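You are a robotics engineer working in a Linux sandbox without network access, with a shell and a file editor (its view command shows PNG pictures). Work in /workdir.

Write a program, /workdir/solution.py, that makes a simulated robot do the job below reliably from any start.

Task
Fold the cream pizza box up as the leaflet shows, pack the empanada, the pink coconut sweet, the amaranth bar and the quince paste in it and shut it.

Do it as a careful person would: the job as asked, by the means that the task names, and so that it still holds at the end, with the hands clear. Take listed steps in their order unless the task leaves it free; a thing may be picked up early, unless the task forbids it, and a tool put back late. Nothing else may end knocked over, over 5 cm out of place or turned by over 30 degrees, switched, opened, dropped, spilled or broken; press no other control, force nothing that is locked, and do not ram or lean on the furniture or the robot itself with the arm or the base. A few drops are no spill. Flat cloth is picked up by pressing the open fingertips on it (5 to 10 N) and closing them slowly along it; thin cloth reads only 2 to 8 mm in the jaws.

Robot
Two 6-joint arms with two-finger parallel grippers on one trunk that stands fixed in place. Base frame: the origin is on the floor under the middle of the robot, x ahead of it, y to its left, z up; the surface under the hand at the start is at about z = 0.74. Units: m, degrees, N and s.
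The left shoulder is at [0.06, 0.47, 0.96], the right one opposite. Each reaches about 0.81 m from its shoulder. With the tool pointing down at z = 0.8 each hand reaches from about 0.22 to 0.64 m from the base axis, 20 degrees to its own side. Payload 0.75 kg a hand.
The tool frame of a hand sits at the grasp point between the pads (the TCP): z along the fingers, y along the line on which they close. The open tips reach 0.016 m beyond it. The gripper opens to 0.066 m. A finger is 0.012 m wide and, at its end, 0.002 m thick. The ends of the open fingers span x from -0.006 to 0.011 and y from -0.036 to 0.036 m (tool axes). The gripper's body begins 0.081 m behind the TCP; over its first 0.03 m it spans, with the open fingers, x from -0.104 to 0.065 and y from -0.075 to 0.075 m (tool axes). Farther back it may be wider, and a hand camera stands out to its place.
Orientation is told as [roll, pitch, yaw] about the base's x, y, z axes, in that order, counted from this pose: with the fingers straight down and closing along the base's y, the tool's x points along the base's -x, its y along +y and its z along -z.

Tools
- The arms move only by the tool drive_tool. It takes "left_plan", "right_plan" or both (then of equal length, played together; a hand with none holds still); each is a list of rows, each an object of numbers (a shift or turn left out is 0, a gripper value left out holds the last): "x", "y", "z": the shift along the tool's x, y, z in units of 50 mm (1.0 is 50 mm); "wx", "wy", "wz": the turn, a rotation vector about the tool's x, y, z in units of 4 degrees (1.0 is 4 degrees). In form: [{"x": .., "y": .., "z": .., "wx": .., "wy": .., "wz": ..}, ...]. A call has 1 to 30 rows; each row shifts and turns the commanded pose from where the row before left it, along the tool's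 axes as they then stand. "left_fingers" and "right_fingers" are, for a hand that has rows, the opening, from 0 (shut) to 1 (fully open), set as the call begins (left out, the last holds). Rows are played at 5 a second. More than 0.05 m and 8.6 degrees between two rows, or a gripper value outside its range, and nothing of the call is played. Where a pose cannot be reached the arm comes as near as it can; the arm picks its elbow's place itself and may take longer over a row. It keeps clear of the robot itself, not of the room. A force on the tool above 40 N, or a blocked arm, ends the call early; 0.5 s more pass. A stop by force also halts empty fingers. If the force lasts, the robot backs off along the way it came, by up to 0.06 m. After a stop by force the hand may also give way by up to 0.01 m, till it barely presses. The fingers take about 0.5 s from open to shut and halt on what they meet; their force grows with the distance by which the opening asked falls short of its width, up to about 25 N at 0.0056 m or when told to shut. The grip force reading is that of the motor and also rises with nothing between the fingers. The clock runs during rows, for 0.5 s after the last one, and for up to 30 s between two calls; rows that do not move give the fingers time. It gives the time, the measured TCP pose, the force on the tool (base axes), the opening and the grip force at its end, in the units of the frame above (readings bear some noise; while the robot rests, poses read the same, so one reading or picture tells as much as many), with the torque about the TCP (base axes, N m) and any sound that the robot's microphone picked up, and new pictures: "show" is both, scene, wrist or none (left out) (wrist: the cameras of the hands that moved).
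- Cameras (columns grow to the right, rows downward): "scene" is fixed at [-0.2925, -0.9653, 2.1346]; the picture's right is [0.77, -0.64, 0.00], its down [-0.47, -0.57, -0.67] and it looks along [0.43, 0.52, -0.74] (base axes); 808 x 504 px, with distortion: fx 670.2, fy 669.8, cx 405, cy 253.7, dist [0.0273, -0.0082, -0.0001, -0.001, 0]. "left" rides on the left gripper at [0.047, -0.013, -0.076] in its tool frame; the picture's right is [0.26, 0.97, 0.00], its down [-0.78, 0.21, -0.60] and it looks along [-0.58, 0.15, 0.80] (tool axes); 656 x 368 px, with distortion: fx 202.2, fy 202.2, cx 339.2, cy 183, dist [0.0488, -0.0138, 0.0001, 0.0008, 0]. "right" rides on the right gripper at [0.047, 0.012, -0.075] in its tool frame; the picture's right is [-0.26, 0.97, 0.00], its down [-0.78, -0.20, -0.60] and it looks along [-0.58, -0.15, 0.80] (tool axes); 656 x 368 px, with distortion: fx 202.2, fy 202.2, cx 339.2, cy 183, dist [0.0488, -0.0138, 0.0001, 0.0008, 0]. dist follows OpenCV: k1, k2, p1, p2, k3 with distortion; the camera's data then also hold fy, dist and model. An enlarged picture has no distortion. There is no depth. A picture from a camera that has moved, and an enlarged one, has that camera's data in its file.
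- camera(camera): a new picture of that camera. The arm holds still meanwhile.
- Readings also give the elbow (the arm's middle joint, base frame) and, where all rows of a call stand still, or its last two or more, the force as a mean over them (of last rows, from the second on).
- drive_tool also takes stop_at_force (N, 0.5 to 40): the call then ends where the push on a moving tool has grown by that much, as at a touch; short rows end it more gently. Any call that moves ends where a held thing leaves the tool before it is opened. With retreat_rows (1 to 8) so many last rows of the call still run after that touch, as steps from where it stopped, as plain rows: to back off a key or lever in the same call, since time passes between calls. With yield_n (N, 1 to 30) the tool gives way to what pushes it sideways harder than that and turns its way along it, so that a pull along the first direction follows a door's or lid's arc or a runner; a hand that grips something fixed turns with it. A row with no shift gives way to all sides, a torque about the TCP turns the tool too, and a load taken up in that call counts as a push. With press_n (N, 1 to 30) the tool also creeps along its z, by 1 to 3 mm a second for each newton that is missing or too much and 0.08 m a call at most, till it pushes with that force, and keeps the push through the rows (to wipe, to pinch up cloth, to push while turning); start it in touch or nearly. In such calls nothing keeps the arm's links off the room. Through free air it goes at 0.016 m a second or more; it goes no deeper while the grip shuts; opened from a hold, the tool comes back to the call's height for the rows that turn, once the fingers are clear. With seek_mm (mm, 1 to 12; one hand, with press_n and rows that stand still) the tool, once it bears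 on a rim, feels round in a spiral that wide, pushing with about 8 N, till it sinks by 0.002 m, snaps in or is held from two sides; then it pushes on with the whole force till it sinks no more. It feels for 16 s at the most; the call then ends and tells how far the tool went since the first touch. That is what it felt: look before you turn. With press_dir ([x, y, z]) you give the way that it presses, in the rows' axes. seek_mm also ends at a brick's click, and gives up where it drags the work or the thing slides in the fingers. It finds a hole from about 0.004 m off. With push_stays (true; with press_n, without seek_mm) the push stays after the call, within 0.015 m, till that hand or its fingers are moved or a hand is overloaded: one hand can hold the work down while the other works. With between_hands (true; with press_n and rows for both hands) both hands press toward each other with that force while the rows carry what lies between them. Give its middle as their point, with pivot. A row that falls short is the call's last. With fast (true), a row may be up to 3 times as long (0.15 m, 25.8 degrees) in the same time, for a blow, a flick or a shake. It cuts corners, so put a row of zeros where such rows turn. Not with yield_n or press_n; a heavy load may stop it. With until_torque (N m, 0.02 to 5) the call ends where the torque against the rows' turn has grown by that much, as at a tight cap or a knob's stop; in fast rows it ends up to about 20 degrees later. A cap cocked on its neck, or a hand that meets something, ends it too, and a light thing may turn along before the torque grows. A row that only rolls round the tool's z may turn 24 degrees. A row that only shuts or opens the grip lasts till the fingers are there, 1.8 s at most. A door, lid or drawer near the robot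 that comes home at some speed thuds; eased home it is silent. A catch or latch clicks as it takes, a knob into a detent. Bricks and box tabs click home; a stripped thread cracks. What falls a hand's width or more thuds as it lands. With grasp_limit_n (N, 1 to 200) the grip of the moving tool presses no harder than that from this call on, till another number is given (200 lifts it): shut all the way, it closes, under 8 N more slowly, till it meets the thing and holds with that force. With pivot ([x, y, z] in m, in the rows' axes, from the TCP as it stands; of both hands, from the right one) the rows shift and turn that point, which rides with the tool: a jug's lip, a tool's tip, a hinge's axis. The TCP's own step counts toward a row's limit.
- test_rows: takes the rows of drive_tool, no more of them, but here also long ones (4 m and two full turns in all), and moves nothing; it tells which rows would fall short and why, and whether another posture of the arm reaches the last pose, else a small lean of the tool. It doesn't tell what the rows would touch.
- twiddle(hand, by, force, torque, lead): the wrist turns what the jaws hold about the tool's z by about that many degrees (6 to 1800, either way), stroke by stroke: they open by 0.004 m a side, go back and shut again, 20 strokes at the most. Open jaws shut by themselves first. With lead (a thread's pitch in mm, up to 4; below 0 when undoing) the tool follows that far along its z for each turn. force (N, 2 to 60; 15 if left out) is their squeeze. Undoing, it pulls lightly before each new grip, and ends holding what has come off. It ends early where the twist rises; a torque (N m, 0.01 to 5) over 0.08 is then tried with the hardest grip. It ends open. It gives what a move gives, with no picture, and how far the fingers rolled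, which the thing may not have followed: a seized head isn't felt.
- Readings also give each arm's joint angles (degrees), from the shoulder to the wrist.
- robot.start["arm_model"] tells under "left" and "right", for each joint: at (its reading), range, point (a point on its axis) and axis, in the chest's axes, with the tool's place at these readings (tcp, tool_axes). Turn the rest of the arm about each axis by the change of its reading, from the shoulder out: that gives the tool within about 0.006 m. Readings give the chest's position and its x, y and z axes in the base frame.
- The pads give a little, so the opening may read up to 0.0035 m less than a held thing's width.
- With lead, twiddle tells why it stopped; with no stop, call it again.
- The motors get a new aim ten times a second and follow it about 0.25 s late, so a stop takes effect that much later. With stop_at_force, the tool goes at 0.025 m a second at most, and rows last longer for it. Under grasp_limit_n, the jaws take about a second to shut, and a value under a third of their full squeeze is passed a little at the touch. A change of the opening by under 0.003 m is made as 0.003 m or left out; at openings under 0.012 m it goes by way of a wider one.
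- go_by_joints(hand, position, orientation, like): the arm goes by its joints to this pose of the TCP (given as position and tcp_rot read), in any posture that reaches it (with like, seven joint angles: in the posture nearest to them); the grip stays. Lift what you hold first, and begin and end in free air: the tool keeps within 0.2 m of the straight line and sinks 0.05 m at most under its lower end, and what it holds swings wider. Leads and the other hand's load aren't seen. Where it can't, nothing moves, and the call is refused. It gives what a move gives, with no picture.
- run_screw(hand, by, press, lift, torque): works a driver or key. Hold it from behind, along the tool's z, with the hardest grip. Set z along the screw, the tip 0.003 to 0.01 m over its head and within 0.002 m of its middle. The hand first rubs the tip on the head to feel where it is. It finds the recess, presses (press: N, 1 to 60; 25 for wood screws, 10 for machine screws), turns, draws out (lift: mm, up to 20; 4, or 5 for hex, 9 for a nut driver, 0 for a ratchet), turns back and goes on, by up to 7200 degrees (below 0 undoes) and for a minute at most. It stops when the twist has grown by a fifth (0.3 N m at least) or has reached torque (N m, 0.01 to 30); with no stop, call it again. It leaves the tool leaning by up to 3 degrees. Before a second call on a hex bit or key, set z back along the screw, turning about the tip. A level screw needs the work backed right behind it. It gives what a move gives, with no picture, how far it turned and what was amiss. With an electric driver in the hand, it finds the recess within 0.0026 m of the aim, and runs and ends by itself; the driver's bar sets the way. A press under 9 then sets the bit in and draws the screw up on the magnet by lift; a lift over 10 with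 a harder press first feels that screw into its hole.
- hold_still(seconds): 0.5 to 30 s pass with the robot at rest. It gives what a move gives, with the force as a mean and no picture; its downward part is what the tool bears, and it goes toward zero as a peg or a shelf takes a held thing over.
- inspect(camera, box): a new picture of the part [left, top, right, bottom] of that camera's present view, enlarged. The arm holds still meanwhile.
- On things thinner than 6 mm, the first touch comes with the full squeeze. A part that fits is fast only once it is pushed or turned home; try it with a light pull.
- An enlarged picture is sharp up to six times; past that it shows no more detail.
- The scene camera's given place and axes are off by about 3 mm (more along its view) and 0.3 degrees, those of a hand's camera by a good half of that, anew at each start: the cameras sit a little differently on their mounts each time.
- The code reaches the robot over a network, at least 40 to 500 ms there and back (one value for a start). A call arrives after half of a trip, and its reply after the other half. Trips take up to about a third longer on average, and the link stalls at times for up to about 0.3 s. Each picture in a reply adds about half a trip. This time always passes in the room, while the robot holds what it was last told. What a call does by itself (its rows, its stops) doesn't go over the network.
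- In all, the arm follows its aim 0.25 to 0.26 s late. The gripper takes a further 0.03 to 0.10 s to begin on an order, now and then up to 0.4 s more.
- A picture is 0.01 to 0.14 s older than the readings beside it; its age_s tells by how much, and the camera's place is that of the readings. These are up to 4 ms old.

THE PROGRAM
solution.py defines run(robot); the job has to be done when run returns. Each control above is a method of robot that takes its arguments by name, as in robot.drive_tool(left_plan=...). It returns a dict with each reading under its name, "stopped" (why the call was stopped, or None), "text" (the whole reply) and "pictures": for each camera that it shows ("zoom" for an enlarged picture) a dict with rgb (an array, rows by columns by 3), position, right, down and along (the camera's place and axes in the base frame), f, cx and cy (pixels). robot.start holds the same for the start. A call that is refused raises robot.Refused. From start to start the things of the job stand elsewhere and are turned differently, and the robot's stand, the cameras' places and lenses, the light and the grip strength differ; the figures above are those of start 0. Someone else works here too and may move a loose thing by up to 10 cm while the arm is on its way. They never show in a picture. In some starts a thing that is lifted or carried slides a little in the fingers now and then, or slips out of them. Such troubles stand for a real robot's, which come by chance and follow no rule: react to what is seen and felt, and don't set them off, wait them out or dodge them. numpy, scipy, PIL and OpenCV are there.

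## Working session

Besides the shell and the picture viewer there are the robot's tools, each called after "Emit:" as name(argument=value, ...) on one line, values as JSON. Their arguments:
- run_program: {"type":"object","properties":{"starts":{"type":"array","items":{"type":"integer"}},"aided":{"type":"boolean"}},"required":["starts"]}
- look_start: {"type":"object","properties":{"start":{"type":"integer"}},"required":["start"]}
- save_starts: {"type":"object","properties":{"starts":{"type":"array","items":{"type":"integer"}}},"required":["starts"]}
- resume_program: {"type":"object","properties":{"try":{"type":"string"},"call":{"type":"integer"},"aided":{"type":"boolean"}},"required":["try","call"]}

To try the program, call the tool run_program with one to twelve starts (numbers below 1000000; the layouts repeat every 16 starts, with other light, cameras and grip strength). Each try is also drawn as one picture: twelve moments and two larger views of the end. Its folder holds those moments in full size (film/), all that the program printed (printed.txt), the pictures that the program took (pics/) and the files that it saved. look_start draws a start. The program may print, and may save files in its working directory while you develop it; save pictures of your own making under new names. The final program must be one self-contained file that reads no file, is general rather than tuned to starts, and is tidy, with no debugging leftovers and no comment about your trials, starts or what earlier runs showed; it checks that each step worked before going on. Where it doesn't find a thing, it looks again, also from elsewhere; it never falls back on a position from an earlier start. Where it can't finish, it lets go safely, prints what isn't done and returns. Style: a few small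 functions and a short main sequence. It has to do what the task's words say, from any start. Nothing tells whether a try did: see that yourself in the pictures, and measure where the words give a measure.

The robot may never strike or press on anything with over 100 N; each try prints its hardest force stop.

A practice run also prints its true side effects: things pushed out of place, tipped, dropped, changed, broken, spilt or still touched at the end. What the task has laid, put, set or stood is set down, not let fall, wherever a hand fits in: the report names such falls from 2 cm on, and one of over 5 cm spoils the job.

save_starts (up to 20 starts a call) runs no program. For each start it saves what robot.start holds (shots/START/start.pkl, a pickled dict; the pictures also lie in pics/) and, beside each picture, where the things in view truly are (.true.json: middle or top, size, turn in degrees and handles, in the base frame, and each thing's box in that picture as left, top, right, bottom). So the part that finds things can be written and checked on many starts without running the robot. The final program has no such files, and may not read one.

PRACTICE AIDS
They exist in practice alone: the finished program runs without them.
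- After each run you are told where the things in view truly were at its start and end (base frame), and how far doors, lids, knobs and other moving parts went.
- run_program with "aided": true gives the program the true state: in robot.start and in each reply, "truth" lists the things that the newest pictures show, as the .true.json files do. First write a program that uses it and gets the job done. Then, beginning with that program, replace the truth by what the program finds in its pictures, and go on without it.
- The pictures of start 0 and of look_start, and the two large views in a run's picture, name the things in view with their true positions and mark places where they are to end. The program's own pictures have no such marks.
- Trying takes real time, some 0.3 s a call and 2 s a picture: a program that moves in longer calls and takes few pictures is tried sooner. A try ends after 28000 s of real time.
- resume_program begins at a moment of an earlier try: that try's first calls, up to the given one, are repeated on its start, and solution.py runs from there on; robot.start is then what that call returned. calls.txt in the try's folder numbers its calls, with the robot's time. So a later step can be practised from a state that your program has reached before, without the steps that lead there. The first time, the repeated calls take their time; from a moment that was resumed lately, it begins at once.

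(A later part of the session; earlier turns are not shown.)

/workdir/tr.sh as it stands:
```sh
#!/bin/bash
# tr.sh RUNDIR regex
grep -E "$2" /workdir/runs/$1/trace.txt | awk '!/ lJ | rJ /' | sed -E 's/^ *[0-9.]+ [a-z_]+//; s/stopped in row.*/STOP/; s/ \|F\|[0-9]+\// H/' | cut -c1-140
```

Emit:
resume_program(try="071_start37", call=419, aided=true)

```text
start 37: the program ran to its end; ended at 718 s after 25 calls; force stops 0; side effects: sweet box roll is still touched; picture: runs/072_start37/film.png
truly, at the start (base frame, m): cream pizza box middle [0.449, 0.079, 0.741], turned 15.0 degrees; empanada middle [0.457, -0.247, 0.759], turned 40.0 degrees; cream pizza box inside top [0.449, 0.081, 0.743], turned 15.0 degrees; pink coconut sweet middle [0.517, -0.309, 0.759], turned -50.0 degrees; amaranth bar middle [0.438, -0.375, 0.758], turned 36.0 degrees; quince paste middle [0.379, -0.314, 0.758], turned 44.0 degrees; cream pizza box left side middle [0.347, 0.051, 0.741], turned to 0.0 degrees (shut 90.0, open 0.0); cream pizza box left front ear middle [0.377, -0.057, 0.741], turned to -0.0 degrees (shut 90.0, open 0.0); cream pizza box left back ear middle [0.318, 0.158, 0.741], turned to 0.0 degrees (shut 90.0, open 0.0); cream pizza box front wall middle [0.479, -0.028, 0.741], turned to -0.0 degrees (shut 90.0, open 0.0); cream pizza box wall top middle [0.486, -0.055, 0.741], turned to -0.0 degrees (shut 90.0, open 0.0); cream pizza box back wall middle [0.42, 0.186, 0.741], turned to -0.0 degrees (shut 90.0, open 0.0); cream pizza box inner wall middle [0.493, -0.082, 0.741], turned to 0.0 degrees (shut 90.0, open 0.0); cream pizza box left lid wing middle [0.298, 0.266, 0.741], turned to 0.0 degrees (shut 90.0, open 0.0); cream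 pizza box right side middle [0.552, 0.107, 0.741], turned to 0.0 degrees (shut 90.0, open 0.0); sweets board middle [0.448, -0.312, 0.744], turned -50.0 degrees
truly, at the end (base frame, m): cream pizza box middle [0.393, 0.025, 0.755], turned 0.0 degrees; empanada middle [0.457, -0.247, 0.759], turned 40.0 degrees; cream pizza box inside top [0.393, 0.027, 0.756], turned 0.0 degrees; pink coconut sweet middle [0.517, -0.309, 0.759], turned -50.0 degrees; amaranth bar middle [0.438, -0.375, 0.758], turned 36.0 degrees; quince paste middle [0.379, -0.314, 0.758], turned 44.0 degrees; cream pizza box wall top middle [0.394, -0.065, 0.791], turned to 87.7 degrees (shut 90.0, open 0.0); cream pizza box inner wall middle [0.393, -0.058, 0.767], turned to 91.8 degrees (shut 90.0, open 0.0); cream pizza box front wall middle [0.394, -0.065, 0.766], turned to 89.4 degrees (shut 90.0, open 0.0); cream pizza box left front ear middle [0.341, -0.062, 0.767], turned to 89.6 degrees (shut 90.0, open 0.0); cream pizza box left side middle [0.311, 0.021, 0.779], turned to 89.1 degrees (shut 90.0, open 0.0); cream pizza box right side middle [0.475, 0.022, 0.779], turned to 89.1 degrees (shut 90.0, open 0.0); cream pizza box left back ear middle [0.335, 0.116, 0.794], turned to 62.4 degrees (shut 90.0, open 0.0); cream pizza box right back ear middle [0.45, 0.117, 0.794], turned to 62.5 degrees (shut 90.0, open 0.0); cream pizza box back wall middle [0.392, 0.135, 0.771], turned to -2.0 degrees (shut 90.0, open 0.0); cream pizza box lid flap middle [0.39, 0.341, 0.792], turned to 0.0 degrees (shut 90.0, open 0.0)
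truly, parts that move: cream pizza box left side turns from 90 (shut) to 0 (open) degrees: 0 at the start, 0 to 140.3 on the way, 89.1 at the end; cream pizza box left front ear turns from 90 (shut) to 0 (open) degrees: -0 at the start, -25.3 to 136.4 on the way, 89.6 at the end; cream pizza box left back ear turns from 90 (shut) to 0 (open) degrees: 0 at the start, -12 to 133.9 on the way, 62.4 at the end; cream pizza box front wall turns from 90 (shut) to 0 (open) degrees: -0 at the start, -0.1 to 90.6 on the way, 89.4 at the end; cream pizza box wall top turns from 90 (shut) to 0 (open) degrees: -0 at the start, -0 to 88.7 on the way, 87.7 at the end; cream pizza box back wall turns from 90 (shut) to 0 (open) degrees: -0 at the start, -2 to 0.1 on the way, -2 at the end; cream pizza box inner wall turns from 90 (shut) to 0 (open) degrees: 0 at the start, 0 to 146.8 on the way, 91.8 at the end; cream pizza box left lid wing turns from 90 (shut) to 0 (open) degrees: 0 at the start, 0 to 0 on the way, 0 at the end
```

View /workdir/tmp/a.png

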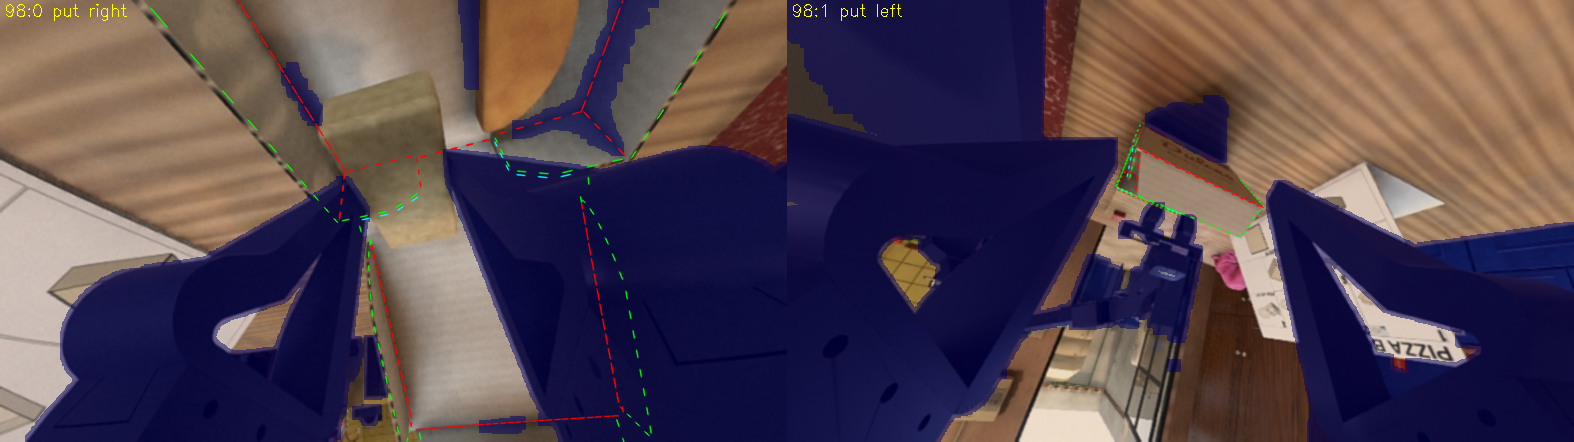

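```bash
cd /workdir && cat runs/072_start37/log.txt; ./tr.sh 072_start37 "fold_back" | tail -9
```

```text
  WT [ 78.6 100.4] 708.0
  WT [ 80.  100.4] 709.5
  WT [81.2 99.2] 711.2
  WT [83.4 97.1] 712.7
  WT [85.7 94.8] 714.2
  WT [88.4 92.1] 715.7
  WT [88.4 91.8] 716.6
MARK fold_back_ears 718.0 [393.  25.] 0 FW89 WT88 IW92 SL89 FL90 BL62 SR89 FR90 BR62 58:17
:719 r2 +[-0,-84,62.9] -[-0,-84,62.9] w0.0 g23 F[4,3,4] H7  
:1678 r3 +[-1,-85,54.4] -[-1,-85,54.4] w0.0 g22 F[4,3,5] H6  
:1680 r4 +[-1,-84,52.9] -[-1,-84,52.9] w0.0 g23 F[10,12,18] H6  
:1680 r4 +[-1,-84,52.5] -[-1,-84,52.5] w0.0 g22 F[10,13,24] H5 WT80 
:1680 r4 +[-1,-84,52.2] -[-1,-84,52.2] w0.0 g22 F[10,12,26] H5 WT81 
:1680 r4 +[-1,-85,51.9] -[-1,-85,51.9] w0.0 g22 F[6,6,29] H5 WT83 IW97 
:1680 r4 +[-1,-85,51.6] -[-1,-85,51.6] w0.0 g22 F[6,6,30] H5 WT86 IW95 BW-1 
:1680 r4 +[-1,-85,51.3] -[-1,-85,51.3] w0.0 g23 F[7,8,36] H4 WT88 IW92 
:1681 r1 +[-2,-91,52.5] -[-2,-91,52.5] w0.0 g22 F[1,-0,6] H4  box393,25,0 
```

```bash
cd /workdir && for s in 37 18 27 33 46 51; do echo == $s; ./tr.sh 071_start$s "tuck_lid" | tail -7 | head -5 | cut -c1-100; done
```

```text
== 37
:1139 r2 +[0,-33,92.7] -[-0,-70,74.8] w40.3 g1 F[-4,-7,-0] H10 LF104 
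:1142 r7 +[0,-40,74.9] -[0,-74,53.5] w40.0 g1 F[3,0,6] H8 LID84 LF100 
:1143 r2 +[-1,-34,76.4] -[-0,-83,57.7] w52.2 g0 F[-10,-9,4] H8 LID82 LF92 box397,-44,1 
:1144 r3 +[0,-35,74.6] -[1,-96,50.3] w65.9 g0 F[11,11,-4] H7  
:1145 r9 +[1,-38,54.5] -[2,-96,23.9] w65.9 g0 F[3,3,5] H5 BW87 LID92 LF88 
== 18
:1139 r2 +[2,-34,91.6] -[1,-70,74.0] w39.4 g1 F[-10,-12,2] H9 LF104 
:1142 r7 +[1,-40,73.4] -[1,-73,52.3] w39.4 g1 F[2,-0,5] H8 LID84 LF102 
:1143 r2 +[1,-34,76.3] -[2,-83,57.5] w52.3 g0 F[-9,-9,2] H7 LF91 box399,-45,-2 
:1144 r3 +[-0,-36,72.8] -[0,-97,48.6] w65.9 g0 F[10,10,-5] H7  
:1145 r9 +[1,-37,53.3] -[2,-95,22.4] w65.9 g0 F[1,1,6] H6 BW87 LID92 LF88 SR89 
== 27
:1139 r2 +[0,-35,94.7] -[0,-68,77.7] w37.8 g1 F[-9,-9,-0] H9 LF104 
:1142 r7 +[-0,-41,73.3] -[-0,-73,52.7] w38.2 g3 F[4,1,5] H7 LID84 LF100 
:1143 r2 +[-2,-34,74.4] -[-2,-83,55.7] w52.3 g0 F[-10,-8,1] H6 LF92 box390,-53,-0 
:1144 r3 +[-1,-36,74.2] -[-0,-97,49.7] w65.9 g0 F[10,9,-4] H5  
:1145 r9 +[1,-37,54.0] -[1,-96,23.0] w65.9 g0 F[4,3,4] H4 BW87 LID92 LF88 SL89 
== 33
:1139 r2 +[0,-33,91.0] -[-0,-68,73.5] w39.2 g1 F[2,-1,-1] H9  
:1142 r7 +[-0,-39,72.7] -[-0,-72,51.4] w39.2 g1 F[3,0,4] H7 LID84 LF104 
:1143 r2 +[-0,-32,75.1] -[0,-81,56.1] w52.4 g1 F[-8,-8,2] H7 LID83 LF92 box402,-53,2 
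:1144 r3 +[-2,-31,73.5] -[-1,-92,48.4] w66.1 g0 F[11,10,-4] H5  
:1145 r9 +[-0,-34,51.9] -[0,-92,20.9] w66.1 g0 F[2,2,4] H5 BW87 LID92 LF87 
== 46
:1139 r2 +[1,-33,96.2] -[0,-69,78.0] w40.7 g1 F[-8,-11,2] H8 LF102 box388,-47,3 
:1142 r7 +[-0,-38,77.0] -[-0,-72,55.0] w40.7 g1 F[1,-1,5] H7 LID83 
:1143 r2 +[-0,-34,78.3] -[-0,-82,59.1] w51.9 g0 F[-9,-6,2] H6 LID82 LF92 box387,-48,2 
:1144 r3 +[-2,-34,76.9] -[-2,-95,52.1] w65.9 g0 F[9,10,-5] H6  box388,-52,3 
:1145 r9 +[-2,-37,55.8] -[-2,-95,24.6] w65.9 g1 F[2,1,5] H5 LID91 LF88 
== 51
:1139 r2 +[-2,-34,91.2] -[-3,-70,73.5] w40.0 g2 F[-4,-7,0] H4  
:1142 r7 +[-3,-40,72.7] -[-3,-73,51.2] w40.0 g1 F[2,-2,4] H6 LID85 LF100 box395,-47,3 
:1143 r2 +[-4,-32,74.4] -[-3,-81,55.4] w52.2 g1 F[-9,-7,2] H5 LID83 LF92 box394,-53,2 
:1144 r3 +[-4,-32,73.4] -[-3,-93,48.9] w65.9 g0 F[10,10,-4] H3  
:1145 r9 +[-2,-35,53.3] -[-1,-93,22.7] w65.9 g0 F[2,2,5] H4 LID92 LF88 
```

```bash
cd /workdir && sed -n '40,52p' runs/071_start46/log.txt | cut -c1-120; grep -E "crimp:LF" runs/071_start46/trace.txt | grep -E " l[1346] " | grep -v ":7[0-9][0-9] " | cut -c17-110 | grep -vE ",[4-9][0-9]\.[0-9]\]" | head -32; echo; grep -cE "crimp:(SL|SR|WL|WR|LF):715" runs/071_start*/trace.txt | tr '\n' ' '; grep -cE "crimp:IW:715" runs/071_start*/trace.txt | cut -d: -f2 | tr '\n' ' '
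```

```text
53 pinch_ear:left BL89
55 pinch_ear:righ BR90
MARK fold_back_ears 763.4 [379.  24.] -1 FW90 WT78 IW101 SL89 FL90 BL89 SR89 FR90 BR90 20:16
59 crimp:WR WR11
63 crimp:LF  moved [-1 -7  0]
65 crimp:LF  moved [  1 -10   0]
MISHAP the flap does not stay folded bend:1362<fold_lid_panels:1433 FW90 WT78 IW102 SL89 FL90 BL88 SR89 FR90 BR90 WR11
70 crimp:LF LF11
72 crimp:WL WL12
75 sweep:WL BL95 WL124 moved [-2 -2 -3] | OFF [3 0 1] WL+11
76 sweep:WL WL157
77 sweep:WL WL93
79 sweep:WR BL92 BR99 WR86 moved [5 4 5] | OFF [-2  1  0] BR-8
875 l3 +[-2,345,0.1] -[-2,280,3.0] w65.9 g0 F[-3,-0,10] |F|10/3  
876 l1 +[-2,346,0.2] -[-2,280,3.1] w65.7 g0 F[-5,2,24] |F|25/2  
879 l6 +[-3,344,-0.2] -[-2,282,2.5] w61.3 g10 F[-13,12,29] |F|34/2  box388,-41,-1 
879 l3 +[-2,333,10.6] -[-2,282,2.8] w51.2 g0 F[-9,8,17] |F|21/3  
879 l4 +[-2,323,17.9] -[-2,282,3.1] w42.8 g0 F[-8,9,18] |F|21/2  
885 l3 +[-2,339,14.1] -[-2,283,2.5] w58.0 g0 F[7,-3,6] |F|10/2  box389,-42,-1 
875 l3 +[0,346,-0.0] -[1,280,4.0] w65.9 g0 F[0,1,9] |F|9/1  
876 l1 +[1,346,0.0] -[1,281,4.2] w65.7 g0 F[3,-1,23] |F|23/2  
879 l6 +[-1,345,-0.0] -[-0,290,2.5] w55.0 g9 F[-3,10,25] |F|27/2  
879 l3 +[-1,331,18.3] -[-0,290,3.1] w43.9 g0 F[-6,12,17] |F|22/2  
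885 l3 +[0,347,13.3] -[1,289,2.5] w58.4 g0 F[10,-4,5] |F|12/2  box388,-50,-1 
875 l3 +[-1,346,-0.2] -[-1,280,4.5] w65.9 g0 F[-4,4,13] |F|14/0  
876 l1 +[-1,346,-0.2] -[-1,281,4.5] w65.9 g0 F[3,-1,32] |F|32/1  
879 l6 +[-1,346,-0.2] -[-1,293,2.6] w54.0 g7 F[-9,16,30] |F|35/1  
879 l3 +[-2,337,8.8] -[-2,293,2.8] w44.7 g0 F[-10,12,22] |F|27/1  box388,-52,-1 
879 l4 +[-1,334,18.0] -[-1,293,3.0] w44.3 g0 F[-9,14,19] |F|25/2  
885 l3 +[-3,349,12.4] -[-2,292,2.6] w57.5 g0 F[10,-3,6] |F|12/1  box388,-59,-1 
875 l3 +[-3,345,-0.4] -[-3,279,2.5] w65.9 g0 F[-5,4,13] |F|14/2  
876 l1 +[-3,345,-0.3] -[-3,279,2.7] w65.9 g0 F[1,-0,28] |F|28/1  
879 l6 +[-2,338,0.0] -[-2,282,2.4] w56.7 g10 F[-8,6,24] |F|26/2  
879 l3 +[-2,337,11.8] -[-2,282,2.7] w55.9 g10 F[-11,10,21] |F|25/1 LF17 
879 l4 +[-2,332,22.6] -[-2,282,3.0] w54.2 g10 F[-11,12,23] |F|28/2 LF34 
885 l3 +[-2,339,14.3] -[-2,282,2.7] w58.4 g0 F[8,-4,6] |F|11/2 LF11 

runs/071_start18/trace.txt:6 runs/071_start24/trace.txt:7 runs/071_start27/trace.txt:6 runs/071_start33/trace.txt:6 runs/071_start37/trace.txt:6 runs/071_start44/trace.txt:7 runs/071_start46/trace.txt:9 runs/071_start51/trace.txt:6 2 2 3 3 2 2 2 2 
```

```bash
cd /workdir && ls && wc -l src/* && cat src/1_base.py src/2_arm.py
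```

```text
__pycache__
at.sh
b.sh
dev
dry.py
ed.py
ev.py
fv.py
fv2.py
geo.py
lg.sh
lgs.sh
mk.sh
mont.py
ov.py
pics
rect.py
runs
shots
solution.py
src
start0
tmp
tr.sh
vt.py
  101 src/1_base.py
  186 src/2_arm.py
   59 src/3_view.py
  257 src/4_box.py
  136 src/5_look.py
  413 src/6_fold.py
  197 src/7_food.py
  166 src/8_main.py
  156 src/dev.py
   10 src/x_crimp.py
   22 src/x_drag.py
   27 src/x_hold.py
   11 src/x_seat.py
 1741 total
"""Fold the pizza box as its leaflet shows, pack the four sweets in it and shut it.

Lengths are in mm and angles in degrees. A place on the box is (u, v, z): u across it, v from the
front wall toward the lid, z up from the table. The hand cameras first calibrate the arms on the flat
blank and then follow the box and its creases with a model of its panels.
"""
import re
from collections import namedtuple
from contextlib import suppress
from copy import deepcopy

import cv2
import numpy as np
from scipy.optimize import least_squares
from scipy.spatial.transform import Rotation

X, Y, Z = np.eye(3)
DOWN = np.diag([-1.0, 1.0, -1.0])
TIP = np.array([3.0, 0.0, 16.0])
TABLE = 740.0


class Mishap(Exception):
    """A step did not work out."""


def require(condition, otherwise):
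    if not condition:
        raise Mishap(otherwise)


# ---------------------------------------------------------------- poses

def pose(p=(0, 0, 0), R=np.eye(3)):
    T = np.eye(4)
    T[:3, :3], T[:3, 3] = R, p
    return T


def turn(axis, angle=1.0):
    return cv2.Rodrigues(np.radians(np.asarray(axis, float) * angle))[0]


def about(point, axis, angle):
    R = turn(axis, angle)
    return pose(point - R @ point, R)


def rotation(R):
    return np.degrees(Rotation.from_matrix(R).as_rotvec())


def twist(x):
    return pose(x[:3], turn(x[3:6]))


def untwist(T):
    return np.r_[T[:3, 3], rotation(T[:3, :3])]


def inv(T):
    return pose(-T[:3, :3].T @ T[:3, 3], T[:3, :3].T)


def apply(T, points):
    return np.asarray(points) @ T[:3, :3].T + T[:3, 3]


def blend(A, B, share):
    return A @ twist(share * untwist(inv(A) @ B))


def gap(A, B):
    """Distance and angle between two poses."""
    return np.linalg.norm(untwist(inv(A) @ B).reshape(2, 3), axis=1)


def up(T, height):
    return pose([0, 0, height]) @ T


def on_table(x, y, yaw=0.0):
    return pose([x, y, TABLE], turn(Z, yaw))


def heading(T):
    return np.degrees(np.arctan2(T[1, 0], T[0, 0]))


def cs(angle):
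    return np.array([np.cos(np.radians(angle)), np.sin(np.radians(angle))])


def bearing(d):
    return np.degrees(np.arctan2(d[1], d[0]))


def unit(v):
    return v / np.maximum(np.linalg.norm(v, axis=-1, keepdims=True), 1e-9)


# ---------------------------------------------------------------- arms

class Arm:
    """One arm, with its calibration. Poses are where the tool truly is, not where it is read."""

    FRICTION = np.array([0.14, 0.47, 0.47, 0.14, 0.24, 0.15])
    FRICTION_PER_NM = np.array([0, 0.085, 0, 0, 0, 0])
    SAG = np.array([0, -0.1, -0.1, 0, 0, 0])
    SAG_PER_NM = np.array([0, -0.17, -0.05, -0.3, -0.1, 0])
    GIVE_PER_NM = np.array([0.6, 0.23, 0.25, 1.5, 1.0, 1.5])

    def __init__(self, robot, hand):
        self.robot, self.hand, self.other = robot, hand, None
        self.side = 1 if hand == 'left' else -1
        model, chest = robot.start['arm_model'][hand], np.array(robot.start['chest position'])
        self.used = [i for i, (low, high) in enumerate(model['range']) if high > low]
        self.q0, self.axes = np.array(model['at'])[self.used], unit(np.array(model['axis'])[self.used])
        self.low, self.high = np.array(model['range'])[self.used].T
        self.pivots = 1000 * (np.array(model['point'])[self.used] + chest)
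        self.tool = pose(1000 * (model['tcp'] + chest), Rotation.from_matrix(np.array(model['tool_axes']).T).as_matrix())
        self.offsets, self.base, self.mount, self.calibrated = np.zeros(6), np.eye(4), np.eye(4), False
        self.gains = np.ones(3)
        self.read(robot.start)
        self.aim, self.sent, self.way, self.heard = self.q, None, np.zeros(6), ''

    def chain(self, q):
        """The tool's pose, and each joint's place and axis."""
        T, pivots, axes = np.eye(4), [], []
        for pivot, axis, angle in zip(self.pivots, self.axes, q - self.q0):
            pivots.append(apply(T, pivot))
            axes.append(T[:3, :3] @ axis)
            T = T @ about(pivot, axis, angle)
        return T @ self.tool, np.array(pivots), np.array(axes)

    def fk(self, q):
        return self.chain(q)[0]

    def jacobian(self, q):
        T, pivots, axes = self.chain(q)
        return T, np.vstack([np.cross(axes, T[:3, 3] - pivots).T / 1000, axes.T])

    def ik(self, goal, q):
        for _ in range(40):
            T, J = self.jacobian(q)
            error = np.r_[(goal[:3, 3] - T[:3, 3]) / 1000, np.radians(rotation(goal[:3, :3] @ T[:3, :3].T))]
            if np.abs(error).max() < 1e-6:
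                break
            step = np.degrees(np.linalg.solve(J.T @ J + 1e-6 * np.eye(6), J.T @ error))
            q = np.clip(q + step * min(1, 17 / np.abs(step).max()), self.low, self.high)
        return q

    def true(self, q):
        return self.base @ self.fk(q + self.offsets)

    def joints(self, T, near=None):
        """Joint readings for a pose, by default in the usual elbow-up posture."""
        if near is None:
            toward = bearing(T[:2, 3] - self.pivots[1, :2])
            spin = (self.side * (heading(-T) - toward) + 180) % 360 - 180
            near = np.array([-self.side * toward, 30, 70, 0, 80, spin])
        q = self.ik(inv(self.base) @ T, near + self.offsets) - self.offsets
        require(gap(self.true(q), T)[0] < 1, f'the {self.hand} hand cannot reach there')
        return q

    @property
    def T(self):
        return self.true(self.q)

    @property
    def goal(self):
        return self.true(self.aim)

    def tip(self, finger):
        """Where the tip of the finger on the tool's +y (1) or -y (-1) side is."""
        return apply(self.T, TIP + [0, finger * self.width / 2, 0])

    def read(self, reply):
        get = lambda name: np.array(reply[f'{self.hand}_{name}'])
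        T = pose(1000 * get('position'), Rotation.from_euler('xyz', get('tcp_rot'), degrees=True).as_matrix() @ DOWN)
        self.q = self.ik(T, get('joint angles')[self.used])
        self.width = 1000 * float(get('grip_width'))

    def call(self, control, **arguments):
        """Use one of the robot's controls; tell why it was stopped, if it was. A stop resets both hands' commands."""
        try:
            reply = getattr(self.robot, control)(**arguments)
        except self.robot.Refused as refusal:
            self.sent = None
            raise Mishap(f'a move of the {self.hand} hand was refused') from refusal
        self.read(reply)
        self.other.read(reply)
        self.heard += ' '.join(re.findall('heard.*', reply['text']))
        stopped = reply['stopped'] or ''
        if stopped:
            self.sent = self.other.sent = None
        return stopped

    def send(self, T):
        """Set the commanded pose outright."""
        like = np.zeros(7)
        like[self.used] = self.ik(T, self.q)
        angles = Rotation.from_matrix(T[:3, :3] @ DOWN).as_euler('xyz', degrees=True)
        self.sent = None
        for _ in range(4):
            if not self.call('go_by_joints', hand=self.hand, position=(T[:3, 3] / 1000).tolist(),
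                             orientation=angles.tolist(), like=like.tolist()):
                self.sent = T
                return
        raise Mishap(f'the {self.hand} hand is blocked')

    def torques(self, q):
        """What the arm's own weight asks of each joint, in N m."""
        T, pivots, axes = self.chain(q)
        centres = np.vstack([(pivots[1:5] + pivots[2:]) / 2, apply(T, [-15, 0, -110])])
        weights = np.outer([0.8, 0.4, 0.4, 0.2, 0.7], -9.81 * Z)
        return np.array([np.cross(centres - pivots[j], weights)[max(j - 1, 0):].sum(0) @ axes[j] for j in range(6)]) / 1000

    def lead(self, q, push):
        """The command that brings the soft joints to q, pushing with a force there."""
        self.way = np.clip(self.way + (q - self.aim) / 0.06, -1, 1)
        self.aim, torques = q, self.torques(q)
        ahead = self.way * (self.FRICTION + self.FRICTION_PER_NM * np.abs(torques))
        if push is not None:
            J = self.jacobian(q)[1]
            upward = np.linalg.lstsq(J.T, ahead / self.GIVE_PER_NM, rcond=None)[0][2]
            ahead = ahead + self.GIVE_PER_NM * (J[:3].T @ (push - 0.6 * upward * Z))
        return self.fk(q + ahead + self.SAG + self.SAG_PER_NM * torques)

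    def move(self, path, step=25, rate=6, grip=None, limit=None, push=None, rest=0):
        """Pass through the poses in rows of at most step mm and rate degrees, then rest for some rows."""
        if self.sent is None:
            self.aim, self.way = self.q, np.zeros(6)
            self.send(self.lead(self.q, None))
        last, aim, joints = self.goal, self.aim, []
        for goal in path if isinstance(path, list) else [path]:
            count = max(1, int(np.ceil((gap(last, goal) / [step, rate]).max() - 1e-6)))
            for i in range(count):
                aim = self.joints(blend(last, goal, (i + 1) / count), aim)
                joints.append(aim)
            last = goal
        commands = [self.sent]
        for q in joints:
            T = self.lead(q, push)
            commands.append(blend(commands[-1], T, 1 / max(1, *gap(commands[-1], T) / [48, 8.3])))
        options = {} if grip is None else {f'{self.hand}_fingers': float(np.clip(grip / 66, 0, 1))}
        if limit is not None:
            options['grasp_limit_n'] = limit
        self.play(commands[1:] + commands[-1:] * rest, options)

    def play(self, commands, options):
        while commands:
            batch = commands[:30]
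            steps = [untwist(inv(A) @ B) / [50, 50, 50, 4, 4, 4] for A, B in zip([self.sent] + batch, batch)]
            rows = [dict(zip(('x', 'y', 'z', 'wx', 'wy', 'wz'), step.tolist())) for step in steps]
            others = self.other.sent
            stopped = self.call('drive_tool', **{f'{self.hand}_plan': rows}, **options)
            require(not stopped or 'left the tool' in stopped, f'the {self.hand} hand met something')
            self.sent = batch[-1]
            if stopped:
                row = re.search(r'row (\d+)', stopped)
                batch = batch[:max(int(row[1]), 1)] if row else batch
                if others is not None:
                    self.other.send(others)
                self.send(batch[-1])
            commands = commands[len(batch):]

    def travel(self, T, height=120, **options):
        """Rise till the tool is that high over the table, cross over and come down to T."""
        if gap(self.T, self.goal)[0] > 12:
            self.sent, self.aim = None, self.q
        start, end = (up(P, max(TABLE + height - P[2, 3], 0)) for P in (self.goal, T))
        first = self.joints(start, self.aim)
        last = self.joints(end)
        if start[2, 3] > self.goal[2, 3] + 1 and options:
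            self.move(start)
        count = int(np.ceil(max(np.abs(last - first).max() / 10, 1)))
        self.move([self.true(q) for q in np.linspace(first, last, count + 1)] + [T], step=30, rate=7, **options)

    def wait(self, seconds):
        require(not self.call('hold_still', seconds=seconds), 'a hand is pressing too hard')

    def view(self):
        picture = self.robot.camera(camera=self.hand)['pictures'][self.hand]
        return View(picture, self.gains, self.T @ inv(self.fk(self.q)), self.mount)
```

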